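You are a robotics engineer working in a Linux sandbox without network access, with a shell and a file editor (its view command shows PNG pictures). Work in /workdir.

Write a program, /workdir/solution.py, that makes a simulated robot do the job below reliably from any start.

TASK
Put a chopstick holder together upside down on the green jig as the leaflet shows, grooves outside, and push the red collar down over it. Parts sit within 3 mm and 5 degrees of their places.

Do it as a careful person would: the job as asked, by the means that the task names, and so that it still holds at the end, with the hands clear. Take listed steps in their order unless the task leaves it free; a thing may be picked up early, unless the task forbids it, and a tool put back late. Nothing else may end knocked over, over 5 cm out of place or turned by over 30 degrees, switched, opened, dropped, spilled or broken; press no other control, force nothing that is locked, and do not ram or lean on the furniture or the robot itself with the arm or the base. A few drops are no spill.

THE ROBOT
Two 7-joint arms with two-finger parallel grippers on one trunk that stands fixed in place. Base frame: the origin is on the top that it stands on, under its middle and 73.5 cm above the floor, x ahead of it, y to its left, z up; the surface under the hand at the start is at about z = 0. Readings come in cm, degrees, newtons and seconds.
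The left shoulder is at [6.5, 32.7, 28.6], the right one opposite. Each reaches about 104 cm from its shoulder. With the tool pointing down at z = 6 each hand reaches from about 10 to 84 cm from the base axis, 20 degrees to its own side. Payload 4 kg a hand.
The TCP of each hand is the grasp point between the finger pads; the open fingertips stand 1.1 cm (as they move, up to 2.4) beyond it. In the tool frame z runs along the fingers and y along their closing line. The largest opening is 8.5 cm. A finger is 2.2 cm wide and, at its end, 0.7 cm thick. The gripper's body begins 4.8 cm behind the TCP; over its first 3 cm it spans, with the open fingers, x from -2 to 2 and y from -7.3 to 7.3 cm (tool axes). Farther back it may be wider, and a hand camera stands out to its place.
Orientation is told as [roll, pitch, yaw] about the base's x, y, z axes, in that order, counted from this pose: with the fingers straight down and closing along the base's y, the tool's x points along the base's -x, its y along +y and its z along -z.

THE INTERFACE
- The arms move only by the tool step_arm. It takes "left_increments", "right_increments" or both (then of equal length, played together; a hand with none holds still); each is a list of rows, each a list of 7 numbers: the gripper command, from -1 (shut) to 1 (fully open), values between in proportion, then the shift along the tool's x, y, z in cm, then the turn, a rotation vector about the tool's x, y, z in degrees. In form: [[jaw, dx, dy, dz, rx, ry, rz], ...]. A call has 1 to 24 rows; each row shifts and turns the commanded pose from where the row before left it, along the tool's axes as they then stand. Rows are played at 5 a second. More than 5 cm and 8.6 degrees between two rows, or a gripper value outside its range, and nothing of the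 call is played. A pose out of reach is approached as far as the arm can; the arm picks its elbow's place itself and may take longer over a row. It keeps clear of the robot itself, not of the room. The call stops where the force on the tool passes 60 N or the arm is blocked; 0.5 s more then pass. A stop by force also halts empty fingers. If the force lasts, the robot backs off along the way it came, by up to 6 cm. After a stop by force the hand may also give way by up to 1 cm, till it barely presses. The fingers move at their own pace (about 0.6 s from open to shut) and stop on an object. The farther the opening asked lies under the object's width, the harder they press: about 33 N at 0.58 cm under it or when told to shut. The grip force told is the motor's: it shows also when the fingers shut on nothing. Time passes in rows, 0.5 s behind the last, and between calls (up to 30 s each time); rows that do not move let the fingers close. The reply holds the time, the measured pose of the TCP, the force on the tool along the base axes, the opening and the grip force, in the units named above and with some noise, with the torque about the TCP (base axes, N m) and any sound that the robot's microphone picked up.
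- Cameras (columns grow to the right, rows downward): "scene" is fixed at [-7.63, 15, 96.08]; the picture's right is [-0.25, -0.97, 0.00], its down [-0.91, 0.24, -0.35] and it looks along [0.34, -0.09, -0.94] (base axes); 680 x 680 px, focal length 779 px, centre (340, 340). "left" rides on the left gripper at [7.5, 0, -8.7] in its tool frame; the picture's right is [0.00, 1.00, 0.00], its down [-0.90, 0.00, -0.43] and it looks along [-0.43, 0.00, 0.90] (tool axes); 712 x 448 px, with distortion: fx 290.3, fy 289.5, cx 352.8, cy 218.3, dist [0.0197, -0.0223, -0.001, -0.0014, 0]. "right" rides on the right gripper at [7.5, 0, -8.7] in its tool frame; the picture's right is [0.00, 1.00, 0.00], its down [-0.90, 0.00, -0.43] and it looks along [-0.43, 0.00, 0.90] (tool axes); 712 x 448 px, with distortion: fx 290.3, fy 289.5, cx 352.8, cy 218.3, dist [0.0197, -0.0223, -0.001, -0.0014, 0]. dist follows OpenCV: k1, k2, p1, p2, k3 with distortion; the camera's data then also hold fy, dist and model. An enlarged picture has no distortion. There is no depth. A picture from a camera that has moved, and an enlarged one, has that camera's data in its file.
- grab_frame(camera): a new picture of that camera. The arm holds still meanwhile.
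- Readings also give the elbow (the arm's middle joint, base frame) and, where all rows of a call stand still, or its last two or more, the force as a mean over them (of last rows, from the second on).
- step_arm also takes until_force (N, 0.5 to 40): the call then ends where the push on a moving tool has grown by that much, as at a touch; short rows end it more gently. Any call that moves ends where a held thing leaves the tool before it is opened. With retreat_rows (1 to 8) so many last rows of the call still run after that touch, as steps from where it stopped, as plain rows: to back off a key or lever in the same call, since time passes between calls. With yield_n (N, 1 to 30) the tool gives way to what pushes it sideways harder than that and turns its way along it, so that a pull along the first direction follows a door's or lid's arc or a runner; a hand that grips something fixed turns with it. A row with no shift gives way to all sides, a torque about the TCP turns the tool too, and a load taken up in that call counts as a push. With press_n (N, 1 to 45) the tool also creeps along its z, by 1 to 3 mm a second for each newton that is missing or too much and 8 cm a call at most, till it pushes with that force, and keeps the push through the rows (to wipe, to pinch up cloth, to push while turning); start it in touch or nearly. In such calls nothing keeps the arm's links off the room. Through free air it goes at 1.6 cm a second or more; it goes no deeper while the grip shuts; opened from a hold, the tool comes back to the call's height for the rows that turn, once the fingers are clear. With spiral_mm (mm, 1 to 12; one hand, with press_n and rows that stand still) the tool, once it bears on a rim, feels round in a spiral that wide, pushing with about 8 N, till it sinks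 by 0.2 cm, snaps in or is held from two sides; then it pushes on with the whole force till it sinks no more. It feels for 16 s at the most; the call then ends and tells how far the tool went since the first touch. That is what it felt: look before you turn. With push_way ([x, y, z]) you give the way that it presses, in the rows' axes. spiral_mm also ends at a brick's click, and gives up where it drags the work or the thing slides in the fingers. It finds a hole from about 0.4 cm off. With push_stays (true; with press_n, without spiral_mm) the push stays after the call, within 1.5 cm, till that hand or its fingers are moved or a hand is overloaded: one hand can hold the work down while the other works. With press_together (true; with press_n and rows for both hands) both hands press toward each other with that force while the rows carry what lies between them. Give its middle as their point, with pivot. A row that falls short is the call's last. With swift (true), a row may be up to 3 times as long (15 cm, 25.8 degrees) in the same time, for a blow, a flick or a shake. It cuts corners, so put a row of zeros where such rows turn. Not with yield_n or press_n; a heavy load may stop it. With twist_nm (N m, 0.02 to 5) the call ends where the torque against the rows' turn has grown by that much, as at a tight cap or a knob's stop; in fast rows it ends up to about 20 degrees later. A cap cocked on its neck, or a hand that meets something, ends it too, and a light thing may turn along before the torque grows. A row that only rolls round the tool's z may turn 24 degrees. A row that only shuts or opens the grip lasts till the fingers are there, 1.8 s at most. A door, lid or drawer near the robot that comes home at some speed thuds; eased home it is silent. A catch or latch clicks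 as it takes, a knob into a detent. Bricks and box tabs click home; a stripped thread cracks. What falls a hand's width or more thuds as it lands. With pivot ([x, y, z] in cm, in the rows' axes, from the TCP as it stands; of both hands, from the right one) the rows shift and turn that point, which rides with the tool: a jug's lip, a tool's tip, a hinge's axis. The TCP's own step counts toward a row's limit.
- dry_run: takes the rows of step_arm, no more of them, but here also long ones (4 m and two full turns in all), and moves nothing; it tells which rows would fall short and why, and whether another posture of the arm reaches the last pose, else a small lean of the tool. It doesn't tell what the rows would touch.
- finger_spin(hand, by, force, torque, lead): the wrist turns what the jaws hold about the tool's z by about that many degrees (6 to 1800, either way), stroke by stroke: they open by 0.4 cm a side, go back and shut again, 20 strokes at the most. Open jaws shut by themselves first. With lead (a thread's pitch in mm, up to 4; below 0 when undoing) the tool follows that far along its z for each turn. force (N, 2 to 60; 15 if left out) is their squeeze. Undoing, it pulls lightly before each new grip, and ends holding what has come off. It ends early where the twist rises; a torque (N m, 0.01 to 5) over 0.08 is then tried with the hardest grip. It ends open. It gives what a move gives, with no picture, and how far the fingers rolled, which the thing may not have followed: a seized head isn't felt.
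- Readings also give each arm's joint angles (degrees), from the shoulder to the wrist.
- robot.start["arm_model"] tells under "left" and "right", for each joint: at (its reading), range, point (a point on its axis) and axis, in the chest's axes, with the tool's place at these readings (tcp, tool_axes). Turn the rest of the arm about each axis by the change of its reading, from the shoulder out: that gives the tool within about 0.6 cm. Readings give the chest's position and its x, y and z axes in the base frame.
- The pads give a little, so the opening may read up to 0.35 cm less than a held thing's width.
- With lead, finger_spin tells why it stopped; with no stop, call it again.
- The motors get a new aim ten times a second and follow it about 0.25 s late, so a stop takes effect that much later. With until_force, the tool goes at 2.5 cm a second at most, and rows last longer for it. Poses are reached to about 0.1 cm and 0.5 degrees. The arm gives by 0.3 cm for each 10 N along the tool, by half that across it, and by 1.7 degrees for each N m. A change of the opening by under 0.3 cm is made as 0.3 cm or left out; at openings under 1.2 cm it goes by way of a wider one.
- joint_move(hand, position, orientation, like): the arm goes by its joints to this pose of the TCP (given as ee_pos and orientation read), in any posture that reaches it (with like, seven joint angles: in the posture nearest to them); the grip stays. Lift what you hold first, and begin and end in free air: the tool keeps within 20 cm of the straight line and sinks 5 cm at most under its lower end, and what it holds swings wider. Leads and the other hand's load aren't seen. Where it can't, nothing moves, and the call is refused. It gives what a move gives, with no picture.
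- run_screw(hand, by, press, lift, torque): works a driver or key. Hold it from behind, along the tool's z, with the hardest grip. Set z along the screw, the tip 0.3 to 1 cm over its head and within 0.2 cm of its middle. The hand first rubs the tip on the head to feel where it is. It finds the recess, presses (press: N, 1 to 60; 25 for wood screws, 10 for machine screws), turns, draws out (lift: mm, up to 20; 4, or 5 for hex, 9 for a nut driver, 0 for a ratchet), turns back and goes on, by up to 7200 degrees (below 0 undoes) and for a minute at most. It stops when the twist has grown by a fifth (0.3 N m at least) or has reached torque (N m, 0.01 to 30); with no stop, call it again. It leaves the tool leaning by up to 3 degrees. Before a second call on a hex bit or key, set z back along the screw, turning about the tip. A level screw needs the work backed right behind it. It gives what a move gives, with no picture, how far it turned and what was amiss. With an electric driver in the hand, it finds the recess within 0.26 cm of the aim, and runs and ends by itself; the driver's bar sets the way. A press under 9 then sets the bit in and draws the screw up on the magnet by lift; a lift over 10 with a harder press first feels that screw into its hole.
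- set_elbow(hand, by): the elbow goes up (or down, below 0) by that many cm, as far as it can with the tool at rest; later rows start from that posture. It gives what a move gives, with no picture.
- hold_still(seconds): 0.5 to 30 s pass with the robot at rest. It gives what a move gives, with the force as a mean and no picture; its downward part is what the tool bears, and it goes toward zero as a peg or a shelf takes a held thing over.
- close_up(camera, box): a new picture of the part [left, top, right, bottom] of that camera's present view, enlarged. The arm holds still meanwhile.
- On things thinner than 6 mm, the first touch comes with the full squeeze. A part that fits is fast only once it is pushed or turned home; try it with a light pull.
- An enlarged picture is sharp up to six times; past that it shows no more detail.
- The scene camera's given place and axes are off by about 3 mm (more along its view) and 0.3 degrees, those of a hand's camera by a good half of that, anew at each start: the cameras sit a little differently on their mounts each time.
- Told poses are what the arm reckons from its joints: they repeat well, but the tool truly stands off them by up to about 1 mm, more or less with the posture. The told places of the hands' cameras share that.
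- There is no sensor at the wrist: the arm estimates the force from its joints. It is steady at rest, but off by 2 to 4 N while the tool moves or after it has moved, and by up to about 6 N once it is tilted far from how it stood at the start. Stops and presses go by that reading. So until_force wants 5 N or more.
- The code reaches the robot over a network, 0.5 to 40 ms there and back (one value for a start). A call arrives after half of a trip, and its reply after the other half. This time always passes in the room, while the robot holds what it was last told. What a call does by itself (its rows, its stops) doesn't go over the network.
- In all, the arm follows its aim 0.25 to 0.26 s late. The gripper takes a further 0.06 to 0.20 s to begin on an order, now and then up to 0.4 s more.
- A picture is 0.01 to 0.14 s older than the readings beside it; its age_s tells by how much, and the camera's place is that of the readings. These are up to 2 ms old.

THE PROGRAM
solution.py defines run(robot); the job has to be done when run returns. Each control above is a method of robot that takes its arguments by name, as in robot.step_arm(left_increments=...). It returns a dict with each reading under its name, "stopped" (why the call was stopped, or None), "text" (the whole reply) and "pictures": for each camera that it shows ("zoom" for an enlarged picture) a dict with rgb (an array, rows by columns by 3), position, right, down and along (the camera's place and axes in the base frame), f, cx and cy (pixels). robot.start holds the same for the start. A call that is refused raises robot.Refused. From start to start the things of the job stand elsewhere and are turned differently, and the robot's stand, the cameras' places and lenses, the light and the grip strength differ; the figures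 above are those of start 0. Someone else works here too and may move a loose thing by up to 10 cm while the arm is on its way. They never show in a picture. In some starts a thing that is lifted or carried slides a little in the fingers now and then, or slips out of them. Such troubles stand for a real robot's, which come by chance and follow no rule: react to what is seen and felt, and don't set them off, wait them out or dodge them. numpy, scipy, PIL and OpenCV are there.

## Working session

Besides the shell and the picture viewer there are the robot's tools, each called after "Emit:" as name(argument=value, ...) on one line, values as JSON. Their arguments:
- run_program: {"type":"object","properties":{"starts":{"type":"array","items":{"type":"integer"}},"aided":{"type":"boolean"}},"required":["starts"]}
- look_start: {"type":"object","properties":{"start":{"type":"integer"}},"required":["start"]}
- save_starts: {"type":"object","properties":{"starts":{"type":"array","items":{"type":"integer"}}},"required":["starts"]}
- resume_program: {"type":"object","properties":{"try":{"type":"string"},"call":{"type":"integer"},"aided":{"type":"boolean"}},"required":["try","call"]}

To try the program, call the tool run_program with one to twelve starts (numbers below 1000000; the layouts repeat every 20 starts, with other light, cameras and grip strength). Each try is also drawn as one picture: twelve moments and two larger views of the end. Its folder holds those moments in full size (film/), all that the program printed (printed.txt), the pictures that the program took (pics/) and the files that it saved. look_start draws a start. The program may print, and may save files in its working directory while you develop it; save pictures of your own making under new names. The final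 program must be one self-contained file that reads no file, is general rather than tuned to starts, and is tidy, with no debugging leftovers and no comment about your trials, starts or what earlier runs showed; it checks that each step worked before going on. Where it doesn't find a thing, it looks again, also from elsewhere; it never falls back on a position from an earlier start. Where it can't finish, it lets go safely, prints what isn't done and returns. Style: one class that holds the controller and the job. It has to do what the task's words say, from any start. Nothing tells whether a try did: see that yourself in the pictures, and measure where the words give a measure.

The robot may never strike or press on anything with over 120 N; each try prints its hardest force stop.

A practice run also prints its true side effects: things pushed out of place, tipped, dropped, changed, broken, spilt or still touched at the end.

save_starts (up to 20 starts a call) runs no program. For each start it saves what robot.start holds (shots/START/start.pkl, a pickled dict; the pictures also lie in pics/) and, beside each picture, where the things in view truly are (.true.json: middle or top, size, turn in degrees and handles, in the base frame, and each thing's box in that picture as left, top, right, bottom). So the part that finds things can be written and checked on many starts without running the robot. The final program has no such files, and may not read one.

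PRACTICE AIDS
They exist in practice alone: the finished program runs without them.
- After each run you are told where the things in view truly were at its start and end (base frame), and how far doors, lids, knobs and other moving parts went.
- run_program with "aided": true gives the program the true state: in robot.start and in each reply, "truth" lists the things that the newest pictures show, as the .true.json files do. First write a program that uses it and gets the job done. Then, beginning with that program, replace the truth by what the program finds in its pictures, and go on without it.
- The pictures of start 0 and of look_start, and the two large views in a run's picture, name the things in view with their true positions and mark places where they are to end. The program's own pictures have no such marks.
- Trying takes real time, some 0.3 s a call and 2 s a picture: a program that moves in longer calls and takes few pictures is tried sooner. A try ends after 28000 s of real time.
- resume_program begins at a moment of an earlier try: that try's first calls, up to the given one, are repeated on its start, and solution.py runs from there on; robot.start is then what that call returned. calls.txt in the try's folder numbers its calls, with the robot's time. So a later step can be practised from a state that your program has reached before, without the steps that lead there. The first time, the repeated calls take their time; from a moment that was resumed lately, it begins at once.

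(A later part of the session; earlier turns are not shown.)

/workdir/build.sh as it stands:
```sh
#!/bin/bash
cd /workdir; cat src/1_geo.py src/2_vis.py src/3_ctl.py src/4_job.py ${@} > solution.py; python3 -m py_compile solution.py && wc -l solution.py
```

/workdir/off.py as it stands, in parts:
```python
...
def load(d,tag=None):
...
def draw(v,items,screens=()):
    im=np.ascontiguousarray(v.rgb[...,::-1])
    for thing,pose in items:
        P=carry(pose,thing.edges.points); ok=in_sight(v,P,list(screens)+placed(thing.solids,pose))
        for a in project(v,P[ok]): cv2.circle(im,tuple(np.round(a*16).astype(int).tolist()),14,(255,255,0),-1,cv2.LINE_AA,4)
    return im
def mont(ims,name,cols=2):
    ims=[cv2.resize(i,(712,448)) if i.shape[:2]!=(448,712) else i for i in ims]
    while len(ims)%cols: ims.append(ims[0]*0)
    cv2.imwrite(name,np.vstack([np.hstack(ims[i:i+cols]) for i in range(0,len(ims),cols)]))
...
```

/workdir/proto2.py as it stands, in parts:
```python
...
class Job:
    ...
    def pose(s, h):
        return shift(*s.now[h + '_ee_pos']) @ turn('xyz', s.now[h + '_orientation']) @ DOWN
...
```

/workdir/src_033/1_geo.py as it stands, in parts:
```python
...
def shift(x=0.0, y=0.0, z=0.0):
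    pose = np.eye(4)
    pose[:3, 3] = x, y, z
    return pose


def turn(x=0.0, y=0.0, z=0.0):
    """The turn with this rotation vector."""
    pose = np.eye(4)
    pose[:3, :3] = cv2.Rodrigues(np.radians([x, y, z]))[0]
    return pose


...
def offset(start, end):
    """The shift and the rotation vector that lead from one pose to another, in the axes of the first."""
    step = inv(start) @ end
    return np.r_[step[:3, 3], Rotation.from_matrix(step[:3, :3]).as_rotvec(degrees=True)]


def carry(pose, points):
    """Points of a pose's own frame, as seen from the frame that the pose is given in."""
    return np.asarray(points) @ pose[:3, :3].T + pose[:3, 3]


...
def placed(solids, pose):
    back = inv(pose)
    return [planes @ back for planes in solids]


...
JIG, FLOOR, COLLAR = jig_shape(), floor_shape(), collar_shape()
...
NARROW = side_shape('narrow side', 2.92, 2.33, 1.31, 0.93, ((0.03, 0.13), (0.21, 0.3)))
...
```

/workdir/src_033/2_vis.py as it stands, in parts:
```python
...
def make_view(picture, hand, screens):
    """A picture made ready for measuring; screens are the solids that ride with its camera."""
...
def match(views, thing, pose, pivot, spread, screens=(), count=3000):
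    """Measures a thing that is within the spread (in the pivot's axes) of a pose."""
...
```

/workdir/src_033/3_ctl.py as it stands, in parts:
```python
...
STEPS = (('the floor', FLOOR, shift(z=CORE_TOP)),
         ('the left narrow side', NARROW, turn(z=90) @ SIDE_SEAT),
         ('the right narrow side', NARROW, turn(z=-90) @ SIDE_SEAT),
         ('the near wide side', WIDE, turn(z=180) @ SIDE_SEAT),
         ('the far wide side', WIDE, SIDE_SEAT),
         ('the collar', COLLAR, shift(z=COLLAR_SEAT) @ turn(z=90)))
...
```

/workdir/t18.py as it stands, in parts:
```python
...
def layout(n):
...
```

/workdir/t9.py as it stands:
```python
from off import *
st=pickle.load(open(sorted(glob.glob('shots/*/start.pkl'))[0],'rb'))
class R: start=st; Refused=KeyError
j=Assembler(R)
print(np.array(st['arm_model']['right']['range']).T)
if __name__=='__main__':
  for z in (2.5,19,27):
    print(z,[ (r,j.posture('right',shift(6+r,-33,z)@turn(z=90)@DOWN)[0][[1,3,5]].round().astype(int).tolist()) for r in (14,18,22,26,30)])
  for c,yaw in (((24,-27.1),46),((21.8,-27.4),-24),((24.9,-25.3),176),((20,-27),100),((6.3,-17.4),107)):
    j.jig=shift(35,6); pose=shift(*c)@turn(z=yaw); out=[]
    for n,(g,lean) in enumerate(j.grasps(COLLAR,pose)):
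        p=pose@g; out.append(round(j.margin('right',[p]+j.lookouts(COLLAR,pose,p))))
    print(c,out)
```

View /workdir/start0/pics/000_right.png

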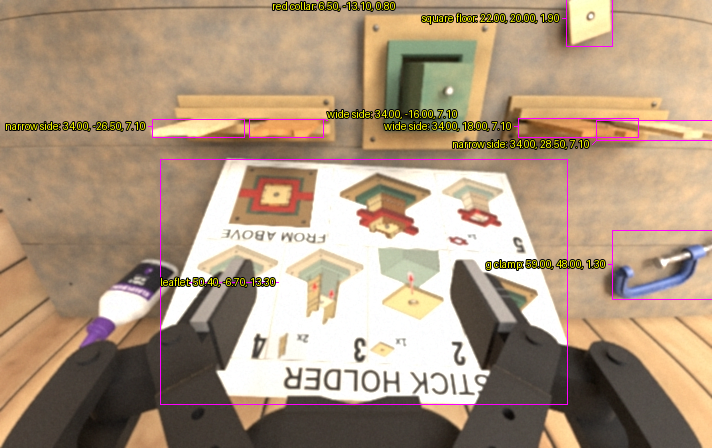

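View /workdir/runs/035_start139/film.png

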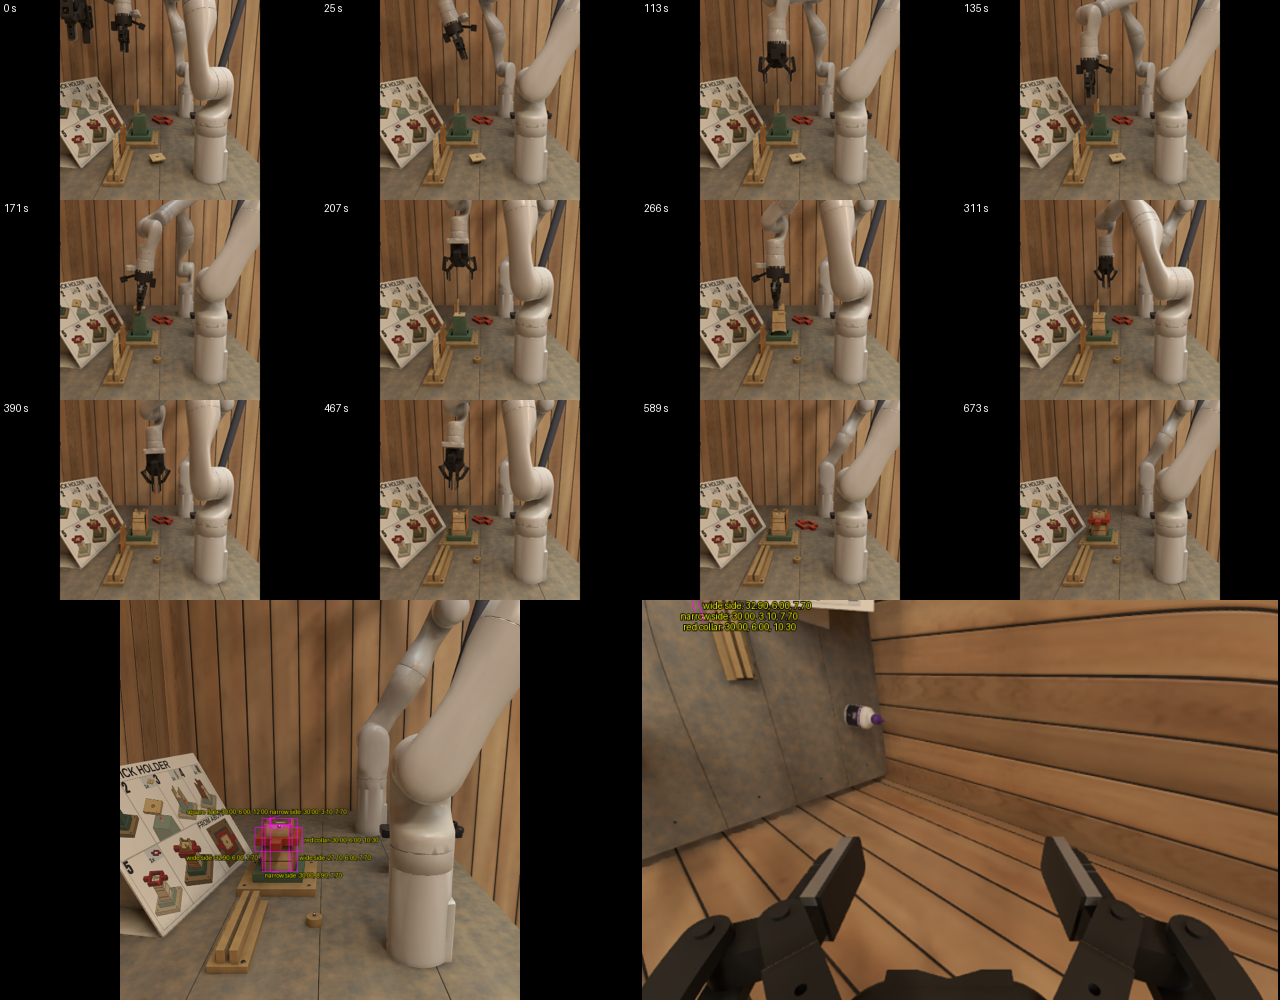

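```bash
cd /workdir; cat start0/pics/000_right.json; ls shots/0 shots/0/pics; cat leaf.py | head -40
```

```text
{"position": [29.12, -8.3, 43.09], "right": [0.0002, 1.0, -0.0006], "down": [0.9021, 0.0002, 0.4317], "along": [0.4317, -0.0006, -0.9021], "f": 290.3, "cx": 352.8, "cy": 218.3, "fy": 289.5, "dist": [0.0197, -0.0223, -0.001, -0.0014, 0], "model": "radial", "age_s": 0.049}shots/0:
pics
start.pkl

shots/0/pics:
000_left.json
000_left.png
000_left.true.json
000_right.json
000_right.png
000_right.true.json
000_scene.json
000_scene.png
000_scene.true.json
import numpy as np
from scipy.optimize import least_squares
fix=[((8,8,1.8),(835,1308)),((-8,8,1.8),(13,912)),((8,-8,1.8),(1473,855)),((-8,8,0),(3,1015)),((8,-8,0),(1469,966)),
((5.18,5.18,3.8),(806,1038)),((-5.18,5.18,3.8),(272,786)),((5.18,-5.18,3.8),(1218,745)),((5.18,5.18,1.8),(799,1158)),((-5.18,5.18,1.8),(262,901)),((5.18,-5.18,1.8),(1213,866)),
((2.92,2.93,13.6),(818,341)),((-2.92,2.93,13.6),(523,208)),((2.92,-2.93,13.6),(1043,179)),((-2.92,-2.93,13.6),(747,47))]
col=[((4.48,4.48,.8),(829,552)),((-4.48,4.48,.8),(371,343)),((4.48,-4.48,.8),(1181,301)),((4.48,4.48,-.8),(823,646)),((-4.48,4.48,-.8),(362,433)),((4.48,-4.48,-.8),(1176,396)),
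((7.78,1.1,.8),(1133,536)),((7.78,-1.1,.8),(1219,474)),((-7.78,1.1,.8),(337,173)),((-7.78,-1.1,.8),(421,112)),((7.78,1.1,-.8),(1128,630)),((7.78,-1.1,-.8),(1213,570)),((-7.78,1.1,-.8),(328,263)),((3.03,3.03,.8),(811,476)),((-3.03,3.03,.8),(503,333))]
def res(x):
    M=np.r_[x[:11],1].reshape(3,4)
    P=np.array([(*p,1) for p,_ in fix]+[(p[0],p[1],p[2]+x[11],1) for p,_ in col]);q=P@M.T
    return (q[:,:2]/q[:,2:]-np.array([u for _,u in fix+col])).ravel()
r=least_squares(res,[50,-40,0,740,24,28,-58,1000,0,0,0,10.5],x_scale='jac');print(r.x[11],np.abs(r.fun).max(),r.fun.std())
```

```bash
cd /workdir && ./build.sh >/dev/null && cat off.py | head -20; ls runs/035_start139/pics | tail -6; cat runs/035_start139/pics/$(ls runs/035_start139/pics | grep json | tail -1)
```

```text
import pickle,sys,time,glob,os
src=''.join(open(f'/workdir/src/{n}.py').read() for n in ('1_geo','2_vis','3_ctl'))
if os.path.exists('/workdir/src/4_job.py'): src+=open('/workdir/src/4_job.py').read()
exec(compile(src,'main','exec'))
np.set_printoptions(precision=2,suppress=True,linewidth=200)
def load(d,tag=None):
    out=[]
    for s in pickle.load(open(f'/workdir/runs/{d}/views.pkl','rb')):
        if tag and not s['tag'].startswith(tag): continue
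        p=dict(s['p']); p['rgb']=cv2.imdecode(p['rgb'],1)
        v=make_view(p,s['hand'],placed(finger_solids(s['gap']),s['tool'])); v.rgb=p['rgb']; v.s=s
        if s.get('lens') is not None: v.eye=v.told@s['lens']
        out.append(v)
    return out
def draw(v,items,screens=()):
    im=np.ascontiguousarray(v.rgb[...,::-1])
    for thing,pose in items:
        P=carry(pose,thing.edges.points); ok=in_sight(v,P,list(screens)+placed(thing.solids,pose))
        for a in project(v,P[ok]): cv2.circle(im,tuple(np.round(a*16).astype(int).tolist()),14,(255,255,0),-1,cv2.LINE_AA,4)
    return im
384_zoom.json
384_zoom.png
399_zoom.json
399_zoom.png
402_zoom.json
402_zoom.png
{"position": [35.02, 10.31, 31.51], "right": [1.0, -0.001, -0.0036], "down": [0.0006, -0.9036, 0.4286], "along": [-0.0036, -0.4286, -0.9035], "f": 464.8, "cx": 486.8, "cy": 358.8, "age_s": 0.1}
```

```bash
cd /workdir && cat > t45.py <<'E'
from t18 import *
from PIL import Image
for d in sorted(glob.glob('runs/03[0345]_start*')):
    n=int(d.split('start')[1])%20; layout(n); J=j.jig
    V=[]
    for f in sorted(glob.glob(d+'/pics/*_zoom.png'))[-2:]:
        p=json.load(open(f[:-3]+'json')); p['rgb']=np.array(Image.open(f).convert('RGB')); V.append(make_view(p,'left',[]))
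    seats=[(th,J@s) for _,th,s in STEPS]
    S=lambda skip:[pl for i,(th,p) in enumerate(seats) if i!=skip for pl in placed(th.solids,p)]
    # joint fit: the four sides and the floor as one rigid body give the reference
    E=[(th,inv(J)@p) for th,p in seats[:5]]
    body=Record(edges=Record(points=np.vstack([carry(p,th.edges.points) for th,p in E]),directions=np.vstack([th.edges.directions@p[:3,:3].T for th,p in E]),weights=np.concatenate([th.edges.weights for th,p in E])),solids=[pl for th,p in E for pl in placed(th.solids,p)])
    top=J@shift(z=12)
    ref=match(V,body,J,top,(.6,.6,.6,1,1,1),placed(COLLAR.solids,seats[5][1])+placed(JIG.solids,J)[1:])
    c=ref.pose@STEPS[5][2]
    fit=match(V,COLLAR,c,c,(.2,.2,.4,2,2,2),placed(body.solids,ref.pose))
    print(d[5:], 'ref %.2f'%ref.share, 'collar %.2f'%fit.share, 'z %.2f'%(10.45+offset(c,fit.pose)[2]), offset(c,fit.pose)[3:5])
E
python3 t45.py | tail -28
```

```text
030_start102 ref 0.98 collar 1.00 z 10.44 [-0.2   0.85]
030_start105 ref 0.99 collar 1.00 z 10.41 [-0.36  0.56]
030_start106 ref 0.98 collar 0.99 z 10.41 [ 0.09 -0.28]
030_start112 ref 0.97 collar 0.99 z 10.39 [-0.59 -0.49]
030_start113 ref 0.97 collar 1.00 z 10.41 [-0.4  -0.63]
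030_start114 ref 0.94 collar 1.00 z 10.42 [-0.3  -0.85]
030_start118 ref 0.97 collar 1.00 z 10.39 [ 0.04 -0.26]
030_start119 ref 0.98 collar 1.00 z 10.39 [-0.6  -0.69]
033_start120 ref 0.95 collar 0.99 z 10.41 [-0.22 -0.73]
033_start121 ref 0.98 collar 1.00 z 10.40 [-0.65 -0.61]
033_start122 ref 0.94 collar 0.99 z 10.43 [-0.05  0.68]
033_start123 ref 0.98 collar 1.00 z 10.44 [-0.54  0.76]
033_start124 ref 0.98 collar 1.00 z 10.40 [-0.05 -0.39]
033_start125 ref 0.97 collar 1.00 z 10.40 [-0.89 -0.51]
033_start126 ref 0.98 collar 0.99 z 10.39 [-0.4  -0.53]
033_start127 ref 0.97 collar 1.00 z 10.43 [-0.49  0.77]
034_start128 ref 0.96 collar 1.00 z 10.43 [-0.02 -0.79]
034_start129 ref 0.98 collar 1.00 z 10.41 [-0.57  0.67]
034_start130 ref 0.97 collar 0.99 z 10.41 [-0.44 -0.7 ]
034_start131 ref 0.97 collar 0.98 z 10.39 [-0.48 -0.7 ]
034_start132 ref 0.97 collar 1.00 z 10.42 [-0.21 -0.25]
034_start133 ref 0.96 collar 0.98 z 10.43 [-0.1   0.16]
035_start134 ref 0.97 collar 1.00 z 10.39 [-0.48 -0.24]
035_start135 ref 0.98 collar 0.99 z 10.41 [-0.39 -0.72]
035_start136 ref 0.97 collar 0.99 z 10.44 [-0.72  0.37]
035_start137 ref 0.96 collar 0.99 z 10.43 [-0.63 -0.93]
035_start138 ref 0.97 collar 0.99 z 10.38 [-0.23 -0.42]
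035_start139 ref 0.98 collar 1.00 z 10.40 [-0.05  0.91]
```

```bash
cd /workdir && cat > t46.py <<'E'
from t18 import *
from PIL import Image
def views(d,ks):
    F=sorted(glob.glob(d+'/pics/*_zoom.png')); V=[]
    for k in ks:
        p=json.load(open(F[k][:-3]+'json')); p['rgb']=np.array(Image.open(F[k]).convert('RGB')); v=make_view(p,'left',[]); v.rgb=p['rgb']; V.append(v)
    return V
if __name__=='__main__':
  for d in 'runs/035_start139','runs/033_start122':
    layout(int(d.split('start')[1])%20)
    for k,f in enumerate(sorted(glob.glob(d+'/pics/*_zoom.png'))[:34]):
        p=json.load(open(f[:-3]+'json')); print(k,f[-12:-9],(np.array(p['position'])-j.jig[:3,3]).round().astype(int),end=' | ')
    print()
E
python3 t46.py | tail -2
```

```text
0 039 [ 0 -4 36] | 1 044 [ 4  0 30] | 2 049 [ 0  4 36] | 3 054 [-4  0 30] | 4 060 [-14  22  28] | 5 063 [-5 26 28] | 6 077 [ 6  0 26] | 7 080 [ 6  0 26] | 8 089 [ 1  5 33] | 9 092 [ 1 -5 33] | 10 099 [ 0  4 36] | 11 103 [ 4  0 30] | 12 108 [ 0 -4 36] | 13 112 [-4  0 30] | 14 118 [ 9 24 31] | 15 121 [-1 23 31] | 16 136 [ 8  3 27] | 17 147 [ 4  7 32] | 18 151 [ 4 -3 31] | 19 166 [ 4  7 32] | 20 169 [ 4 -3 31] | 21 174 [  9 -32  31] | 22 178 [ -1 -31  31] | 23 190 [ 8 -3 27] | 24 201 [ 4  3 31] | 25 204 [ 4 -7 32] | 26 210 [  9 -21  31] | 27 213 [ -1 -21  31] | 28 227 [-3  9 26] | 29 239 [-7  4 32] | 30 242 [ 3  4 31] | 31 247 [ 9 13 31] | 32 251 [-1 13 31] | 33 265 [ 3 -8 27] | 
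0 040 [ 0 -4 36] | 1 045 [ 4  0 30] | 2 050 [ 0  4 36] | 3 055 [-4  0 30] | 4 061 [-11  12  29] | 5 064 [-1 15 29] | 6 078 [ 0  2 27] | 7 086 [-5 -5 33] | 8 090 [ 5 -5 33] | 9 096 [ 0  4 36] | 10 100 [ 4  0 30] | 11 105 [ 0 -4 36] | 12 109 [-4  0 30] | 13 115 [ 9 24 31] | 14 118 [-1 24 31] | 15 133 [ 8  3 27] | 16 136 [ 9  3 27] | 17 148 [ 4  7 32] | 18 151 [ 4 -3 31] | 19 157 [ -1 -23  31] | 20 160 [  9 -23  31] | 21 175 [ 8 -3 27] | 22 186 [ 4  3 31] | 23 189 [ 4 -7 32] | 24 201 [ 8 -3 27] | 25 204 [ 8 -3 28] | 26 216 [ 4  3 31] | 27 219 [ 4 -7 32] | 28 225 [  9 -21  31] | 29 228 [ -1 -21  31] | 30 242 [-3  8 27] | 31 253 [-7  4 32] | 32 257 [ 3  4 32] | 33 262 [ 9 13 31] | 
```

```bash
cd /workdir && cat > t47.py <<'E'
from t46 import *
ims=[]
for d,ks,i in ('runs/035_start139',(17,18),1),('runs/033_start122',(22,23),2):
    layout(int(d.split('start')[1])%20); J=j.jig; V=views(d,ks)
    ref=match(V,JIG,J,J,(.6,.6,.6,.5,.5,1),[]).pose
    seat=ref@STEPS[i][2]; p=seat@shift(z=.7)@turn(y=1.5)
    fit=match(V,NARROW,p,p,(.15,.3,1,6,2,1),placed(JIG.solids,ref)); print(d,fit.share,offset(seat,fit.pose))
    ims+=[draw(v,[(NARROW,fit.pose)],placed(JIG.solids,ref)) for v in V]
mont(ims,'/workdir/v/a.png')
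E
python3 t47.py | tail -2
```

```text
runs/035_start139 0.9559292338706253 [-0.12  0.34 -0.18  0.77  0.37 -0.09]
runs/033_start122 0.8937409583971795 [-0.2   0.06 -0.26 -1.18  0.13  0.03]
```

View /workdir/v/a.png

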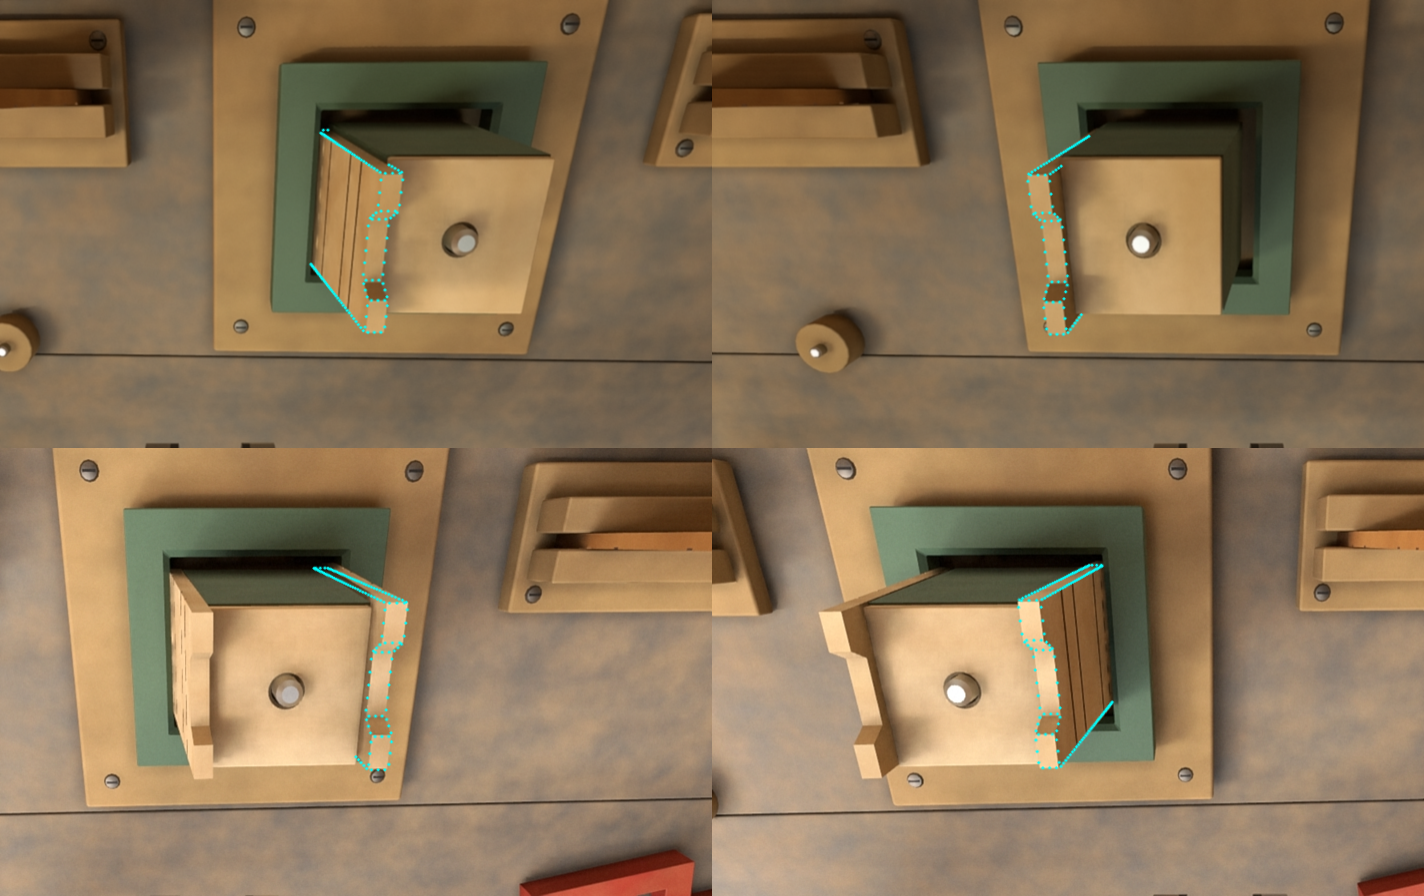

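```bash
cd /workdir && cmp solution.py keep_033.py && echo same
```

```text
same
```

Emit:
run_program(starts=[1140,2141,3142,4143,5144,6145,7146])

```text
start 1140: the program ran to its end; ended at 567 s after 316 calls; force stops 0; side effects: none; picture: runs/036_start1140/film.png
truly, at the start (base frame, cm): wide side middle [34.0, 18.0, 7.1], turned -90.0 degrees; narrow side middle [34.0, 28.5, 7.1], turned -90.0 degrees; wide side middle [34.0, -16.0, 7.1], turned -90.0 degrees; narrow side middle [34.0, -26.5, 7.1], turned -90.0 degrees; square floor middle [22.0, 20.0, 1.9], turned -70.0 degrees; red collar middle [6.6, -13.1, 0.8], turned 19.0 degrees; leaflet middle [50.4, -6.7, 13.3], turned -93.0 degrees; g clamp middle [59.0, 48.0, 1.3], turned -70.0 degrees
truly, at the end (base frame, cm): wide side middle [32.9, 1.0, 7.7], turned 90.0 degrees; narrow side middle [30.0, 3.9, 7.7], turned 180.0 degrees; wide side middle [27.1, 1.0, 7.7], turned -90.0 degrees; narrow side middle [30.0, -1.9, 7.7], turned 0.0 degrees; square floor middle [30.0, 1.0, 12.0], turned 180.0 degrees; red collar middle [30.0, 1.0, 10.4], turned 90.0 degrees
Trying the near wide side again: it does not sit in its place.
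Trying the far wide side again: it does not sit in its place.
The holder is put together and the collar is pushed down.

start 2141: the program ran to its end; ended at 542 s after 291 calls; force stops 0; side effects: none; picture: runs/036_start2141/film.png
truly, at the start (base frame, cm): wide side middle [39.0, 13.0, 7.1], turned -90.0 degrees; narrow side middle [39.0, 23.5, 7.1], turned -90.0 degrees; wide side middle [39.0, -21.0, 7.1], turned -90.0 degrees; narrow side middle [39.0, -31.5, 7.1], turned -90.0 degrees; square floor middle [27.0, 15.0, 1.9], turned -70.0 degrees; red collar middle [16.6, -14.1, 0.8], turned -38.0 degrees; leaflet middle [59.0, -11.7, 13.3], turned -86.0 degrees
truly, at the end (base frame, cm): wide side middle [37.9, -4.0, 7.7], turned 90.0 degrees; narrow side middle [35.0, -1.1, 7.7], turned -180.0 degrees; wide side middle [32.1, -4.0, 7.7], turned -90.0 degrees; narrow side middle [35.0, -6.9, 7.7], turned 0.0 degrees; square floor middle [35.0, -4.0, 12.0], turned -180.0 degrees; red collar middle [35.0, -4.0, 10.4], turned -90.0 degrees
The holder is put together and the collar is pushed down.

start 3142: the program ran to its end; ended at 559 s after 310 calls; force stops 0; side effects: none; picture: runs/036_start3142/film.png
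truly, at the start (base frame, cm): wide side middle [34.0, 38.0, 7.1], turned -90.0 degrees; narrow side middle [34.0, 48.5, 7.1], turned -90.0 degrees; wide side middle [34.0, 4.0, 7.1], turned -90.0 degrees; narrow side middle [34.0, -6.5, 7.1], turned -90.0 degrees; square floor middle [22.0, 40.0, 1.9], turned -70.0 degrees; red collar middle [12.5, -0.8, 0.8], turned 103.0 degrees; leaflet middle [56.8, 27.9, 13.3], turned -95.0 degrees
truly, at the end (base frame, cm): wide side middle [32.9, 21.0, 7.7], turned 90.0 degrees; narrow side middle [30.0, 23.9, 7.7], turned -180.0 degrees; wide side middle [27.1, 21.0, 7.7], turned -90.0 degrees; narrow side middle [30.0, 18.1, 7.7], turned 0.0 degrees; square floor middle [30.0, 21.0, 12.0], turned -90.0 degrees; red collar middle [30.0, 21.0, 10.4], turned 90.0 degrees
Trying the far wide side again: the wide side slipped out of the fingers.
The holder is put together and the collar is pushed down.

start 4143: the program ran to its end; ended at 587 s after 305 calls; force stops 0; side effects: none; picture: runs/036_start4143/film.png
truly, at the start (base frame, cm): wide side middle [34.0, 18.0, 7.1], turned -90.0 degrees; narrow side middle [34.0, 28.5, 7.1], turned -90.0 degrees; wide side middle [34.0, -16.0, 7.1], turned -90.0 degrees; narrow side middle [34.0, -26.5, 7.1], turned -90.0 degrees; square floor middle [22.0, 20.0, 1.9], turned -70.0 degrees; red collar middle [18.8, -16.9, 0.8], turned -16.0 degrees; leaflet middle [52.9, -10.3, 13.3], turned -89.0 degrees; g clamp middle [59.0, 48.0, 1.3], turned -70.0 degrees
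truly, at the end (base frame, cm): wide side middle [32.9, 1.0, 7.7], turned 90.0 degrees; narrow side middle [30.0, 3.9, 7.7], turned 180.0 degrees; wide side middle [27.1, 1.0, 7.7], turned -90.0 degrees; narrow side middle [30.0, -2.0, 7.7], turned 0.0 degrees; square floor middle [30.0, 1.0, 12.0], turned -90.0 degrees; red collar middle [30.0, 1.0, 10.4], turned -90.0 degrees
Trying the collar again: the collar slipped out of the fingers.
The holder is put together and the collar is pushed down.

start 5144: the program ran to its end; ended at 508 s after 277 calls; force stops 0; side effects: none; picture: runs/036_start5144/film.png
truly, at the start (base frame, cm): wide side middle [39.0, 28.0, 7.1], turned -90.0 degrees; narrow side middle [39.0, 38.5, 7.1], turned -90.0 degrees; wide side middle [39.0, -6.0, 7.1], turned -90.0 degrees; narrow side middle [39.0, -16.5, 7.1], turned -90.0 degrees; square floor middle [27.0, 30.0, 1.9], turned -70.0 degrees; red collar middle [25.0, -20.8, 0.8], turned -81.0 degrees; leaflet middle [61.3, 12.8, 13.3], turned -87.0 degrees
truly, at the end (base frame, cm): wide side middle [37.9, 11.0, 7.7], turned 90.0 degrees; narrow side middle [35.0, 13.9, 7.7], turned 180.0 degrees; wide side middle [32.1, 11.0, 7.7], turned -90.0 degrees; narrow side middle [35.0, 8.0, 7.7], turned 0.0 degrees; square floor middle [35.0, 11.0, 12.0], turned 180.0 degrees; red collar middle [35.0, 11.0, 10.4], turned -90.0 degrees
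The holder is put together and the collar is pushed down.

start 6145: the program ran to its end; ended at 560 s after 310 calls; force stops 0; side effects: none; picture: runs/036_start6145/film.png
truly, at the start (base frame, cm): wide side middle [34.0, 18.0, 7.1], turned -90.0 degrees; narrow side middle [34.0, 28.5, 7.1], turned -90.0 degrees; wide side middle [34.0, -16.0, 7.1], turned -90.0 degrees; narrow side middle [34.0, -26.5, 7.1], turned -90.0 degrees; square floor middle [22.0, 20.0, 1.9], turned -70.0 degrees; red collar middle [6.3, -17.4, 0.8], turned 107.0 degrees; leaflet middle [55.1, 4.7, 13.3], turned -105.0 degrees
truly, at the end (base frame, cm): wide side middle [32.9, 1.0, 7.7], turned 90.0 degrees; narrow side middle [30.0, 3.9, 7.7], turned -180.0 degrees; wide side middle [27.1, 1.0, 7.7], turned -90.0 degrees; narrow side middle [30.0, -1.9, 7.7], turned 0.0 degrees; square floor middle [30.0, 1.0, 12.0], turned 180.0 degrees; red collar middle [30.0, 1.0, 10.4], turned 90.0 degrees
Trying the near wide side again: it does not sit in its place.
Trying the far wide side again: it does not sit in its place.
The holder is put together and the collar is pushed down.

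start 7146: the program ran to its end; ended at 552 s after 308 calls; force stops 0; side effects: none; picture: runs/036_start7146/film.png
truly, at the start (base frame, cm): wide side middle [39.0, 23.0, 7.1], turned -90.0 degrees; narrow side middle [39.0, 33.5, 7.1], turned -90.0 degrees; wide side middle [39.0, -11.0, 7.1], turned -90.0 degrees; narrow side middle [39.0, -21.5, 7.1], turned -90.0 degrees; square floor middle [27.0, 25.0, 1.9], turned -70.0 degrees; red collar middle [24.9, -25.3, 0.8], turned 176.0 degrees; leaflet middle [57.5, 3.4, 13.3], turned -84.0 degrees; glue bottle middle [65.0, -38.0, 8.8], turned -105.0 degrees
truly, at the end (base frame, cm): wide side middle [37.9, 6.0, 7.7], turned 90.0 degrees; narrow side middle [35.0, 8.9, 7.7], turned 180.0 degrees; wide side middle [32.1, 6.0, 7.7], turned -90.0 degrees; narrow side middle [35.0, 3.1, 7.7], turned 0.0 degrees; square floor middle [35.0, 6.0, 12.0], turned 180.0 degrees; red collar middle [35.0, 6.0, 10.4], turned -90.0 degrees
Trying the right narrow side again: the narrow side slipped out of the fingers.
The holder is put together and the collar is pushed down.
```

Emit:
run_program(starts=[8147,9148,10149,11150,12151,13152,14153])

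```text
start 8147: the program ran to its end; ended at 538 s after 283 calls; force stops 0; side effects: none; picture: runs/037_start8147/film.png
truly, at the start (base frame, cm): wide side middle [39.0, 18.0, 7.1], turned -90.0 degrees; narrow side middle [39.0, 28.5, 7.1], turned -90.0 degrees; wide side middle [39.0, -16.0, 7.1], turned -90.0 degrees; narrow side middle [39.0, -26.5, 7.1], turned -90.0 degrees; square floor middle [27.0, 20.0, 1.9], turned -70.0 degrees; red collar middle [19.2, -16.7, 0.8], turned 73.0 degrees; leaflet middle [60.5, 3.7, 13.3], turned -79.0 degrees
truly, at the end (base frame, cm): wide side middle [37.9, 1.0, 7.7], turned 90.0 degrees; narrow side middle [35.0, 3.9, 7.7], turned -180.0 degrees; wide side middle [32.1, 1.0, 7.7], turned -90.0 degrees; narrow side middle [35.0, -1.9, 7.7], turned 0.0 degrees; square floor middle [35.0, 1.0, 12.0], turned -180.0 degrees; red collar middle [35.0, 1.0, 10.4], turned 90.0 degrees
The holder is put together and the collar is pushed down.

start 9148: the program ran to its end; ended at 534 s after 278 calls; force stops 0; side effects: none; picture: runs/037_start9148/film.png
truly, at the start (base frame, cm): wide side middle [39.0, 23.0, 7.1], turned -90.0 degrees; narrow side middle [39.0, 33.5, 7.1], turned -90.0 degrees; wide side middle [39.0, -11.0, 7.1], turned -90.0 degrees; narrow side middle [39.0, -21.5, 7.1], turned -90.0 degrees; square floor middle [27.0, 25.0, 1.9], turned -70.0 degrees; red collar middle [24.0, -27.1, 0.8], turned 46.0 degrees; leaflet middle [55.3, 11.8, 13.3], turned -93.0 degrees
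truly, at the end (base frame, cm): wide side middle [37.9, 6.0, 7.7], turned 90.0 degrees; narrow side middle [35.0, 8.9, 7.7], turned 180.0 degrees; wide side middle [32.1, 6.0, 7.7], turned -90.0 degrees; narrow side middle [35.0, 3.1, 7.7], turned 0.0 degrees; square floor middle [35.0, 6.0, 12.0], turned -180.0 degrees; red collar middle [35.0, 6.0, 10.4], turned 90.0 degrees
The holder is put together and the collar is pushed down.

start 10149: the program ran to its end; ended at 524 s after 284 calls; force stops 0; side effects: none; picture: runs/037_start10149/film.png
truly, at the start (base frame, cm): wide side middle [39.0, 23.0, 7.1], turned -90.0 degrees; narrow side middle [39.0, 33.5, 7.1], turned -90.0 degrees; wide side middle [39.0, -11.0, 7.1], turned -90.0 degrees; narrow side middle [39.0, -21.5, 7.1], turned -90.0 degrees; square floor middle [27.0, 25.0, 1.9], turned -70.0 degrees; red collar middle [15.8, -2.0, 0.8], turned -63.0 degrees; leaflet middle [59.5, 16.8, 13.3], turned -94.0 degrees
truly, at the end (base frame, cm): wide side middle [37.9, 6.0, 7.7], turned 90.0 degrees; narrow side middle [35.0, 8.9, 7.7], turned 180.0 degrees; wide side middle [32.1, 6.0, 7.7], turned -90.0 degrees; narrow side middle [35.0, 3.1, 7.7], turned 0.0 degrees; square floor middle [35.0, 6.0, 12.0], turned 180.0 degrees; red collar middle [35.0, 6.0, 10.4], turned -90.0 degrees
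The holder is put together and the collar is pushed down.

start 11150: the program ran to its end; ended at 523 s after 276 calls; force stops 0; side effects: none; picture: runs/037_start11150/film.png
truly, at the start (base frame, cm): wide side middle [39.0, 33.0, 7.1], turned -90.0 degrees; narrow side middle [39.0, 43.5, 7.1], turned -90.0 degrees; wide side middle [39.0, -1.0, 7.1], turned -90.0 degrees; narrow side middle [39.0, -11.5, 7.1], turned -90.0 degrees; square floor middle [27.0, 35.0, 1.9], turned -70.0 degrees; red collar middle [21.4, -7.8, 0.8], turned 118.0 degrees; leaflet middle [56.8, 25.8, 13.3], turned -94.0 degrees
truly, at the end (base frame, cm): wide side middle [37.9, 16.0, 7.7], turned 90.0 degrees; narrow side middle [35.0, 18.9, 7.7], turned 180.0 degrees; wide side middle [32.1, 16.0, 7.7], turned -90.0 degrees; narrow side middle [35.0, 13.1, 7.7], turned 0.0 degrees; square floor middle [35.0, 16.0, 12.0], turned -180.0 degrees; red collar middle [35.0, 16.0, 10.4], turned 90.0 degrees
The holder is put together and the collar is pushed down.

start 12151: the program ran to its end; ended at 559 s after 302 calls; force stops 0; side effects: none; picture: runs/037_start12151/film.png
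truly, at the start (base frame, cm): wide side middle [39.0, 13.0, 7.1], turned -90.0 degrees; narrow side middle [39.0, 23.5, 7.1], turned -90.0 degrees; wide side middle [39.0, -21.0, 7.1], turned -90.0 degrees; narrow side middle [39.0, -31.5, 7.1], turned -90.0 degrees; square floor middle [27.0, 15.0, 1.9], turned -70.0 degrees; red collar middle [12.1, -18.0, 0.8], turned -126.0 degrees; leaflet middle [59.1, -5.8, 13.3], turned -87.0 degrees
truly, at the end (base frame, cm): wide side middle [37.9, -4.0, 7.7], turned 90.0 degrees; narrow side middle [35.0, -1.1, 7.7], turned 180.0 degrees; wide side middle [32.1, -4.0, 7.7], turned -90.0 degrees; narrow side middle [35.0, -6.9, 7.7], turned 0.0 degrees; square floor middle [35.0, -4.1, 12.0], turned -180.0 degrees; red collar middle [35.0, -4.0, 10.4], turned -90.0 degrees
Trying the near wide side again: it does not sit in its place.
The holder is put together and the collar is pushed down.

start 13152: the program ran to its end; ended at 650 s after 334 calls; force stops 0; side effects: none; picture: runs/037_start13152/film.png
truly, at the start (base frame, cm): wide side middle [39.0, 23.0, 7.1], turned -90.0 degrees; narrow side middle [39.0, 33.5, 7.1], turned -90.0 degrees; wide side middle [39.0, -11.0, 7.1], turned -90.0 degrees; narrow side middle [39.0, -21.5, 7.1], turned -90.0 degrees; square floor middle [27.0, 25.0, 1.9], turned -70.0 degrees; red collar middle [21.8, -27.4, 0.8], turned -24.0 degrees; leaflet middle [55.4, 1.3, 13.3], turned -86.0 degrees
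truly, at the end (base frame, cm): wide side middle [37.9, 6.0, 7.7], turned 90.0 degrees; narrow side middle [35.0, 8.9, 7.7], turned 180.0 degrees; wide side middle [32.1, 6.0, 7.7], turned -90.0 degrees; narrow side middle [35.0, 3.1, 7.7], turned 0.0 degrees; square floor middle [35.0, 6.0, 12.0], turned 180.0 degrees; red collar middle [35.0, 6.0, 10.4], turned -90.0 degrees
Trying the collar again: the fingers did not close on the collar.
The holder is put together and the collar is pushed down.

start 14153: the program ran to its end; ended at 529 s after 283 calls; force stops 0; side effects: none; picture: runs/037_start14153/film.png
truly, at the start (base frame, cm): wide side middle [34.0, 23.0, 7.1], turned -90.0 degrees; narrow side middle [34.0, 33.5, 7.1], turned -90.0 degrees; wide side middle [34.0, -11.0, 7.1], turned -90.0 degrees; narrow side middle [34.0, -21.5, 7.1], turned -90.0 degrees; square floor middle [22.0, 25.0, 1.9], turned -70.0 degrees; red collar middle [21.6, -11.4, 0.8], turned -163.0 degrees; g clamp middle [59.0, 53.0, 1.3], turned -70.0 degrees; leaflet middle [55.0, -0.6, 13.3], turned -94.0 degrees
truly, at the end (base frame, cm): wide side middle [32.9, 6.0, 7.7], turned 90.0 degrees; narrow side middle [30.0, 8.9, 7.7], turned 180.0 degrees; wide side middle [27.1, 6.0, 7.7], turned -90.0 degrees; narrow side middle [30.0, 3.1, 7.7], turned 0.0 degrees; square floor middle [30.0, 6.0, 12.0], turned 180.0 degrees; red collar middle [30.0, 6.0, 10.4], turned -90.0 degrees
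The holder is put together and the collar is pushed down.
```

```bash
cd /workdir && cmp solution.py keep_033.py && echo same; grep -n "open(\|pickle\|truth\|log(\|TODO\|start [0-9]" solution.py; grep -c "^class " solution.py; python3 - <<'E'
from PIL import Image
import glob
o=Image.new('RGB',(1424,848))
for i,f in enumerate(sorted(glob.glob('runs/037_start14153/pics/*_zoom.png'))[-2:]): o.paste(Image.open(f).convert('RGB').resize((712,448)),(712*i,0))
F=sorted(glob.glob('runs/034_start128/film/*.png'))[6:11]+sorted(glob.glob('runs/033_start127/film/*.png'))[7:12]
print([f.split('/')[-1] for f in F])
for i,f in enumerate(F): o.paste(Image.open(f).convert('RGB').crop((120,130,480,384)).resize((284,200)),(284*(i%5),448+200*(i//5)))
o.save('v/a.png')
E
```

```text
same
121:    A tint is log(red / green) and log(green / blue), less those of the table; it is given for cool and for warm light.
282:    ratio = np.log(view.image / cv2.warpPerspective(earlier.image, warp, view.dx.shape[::-1], borderMode=cv2.BORDER_REPLICATE))
289:    chroma = -2 * np.diff(np.log(cv2.GaussianBlur(view.image, (0, 0), 1).clip(1)))
1
['06_306s.png', '07_391s.png', '08_484s.png', '09_609s.png', '10_756s.png', '07_334s.png', '08_404s.png', '09_498s.png', '10_584s.png', '11_730s.png']
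```

View /workdir/v/a.png

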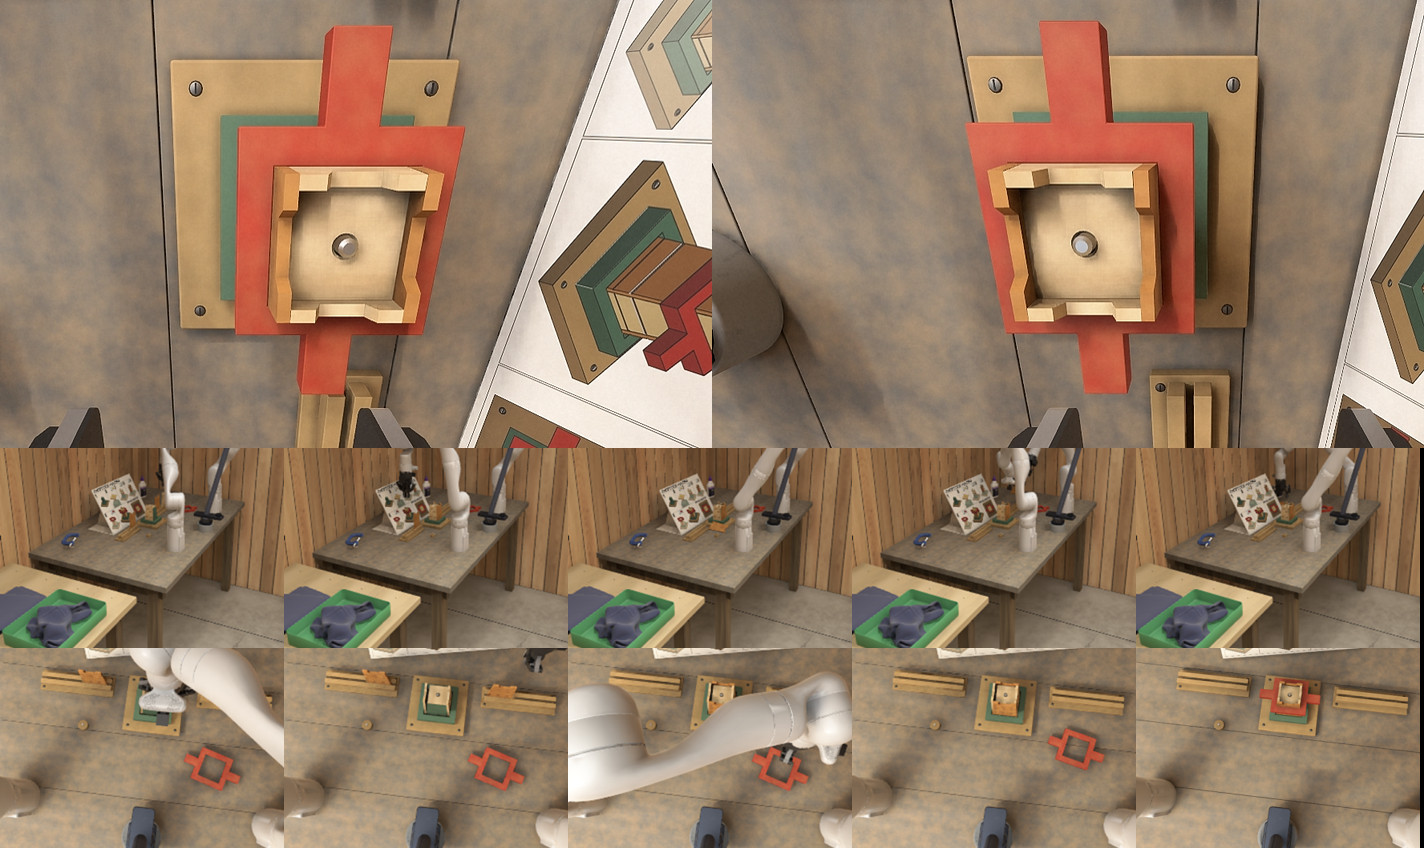

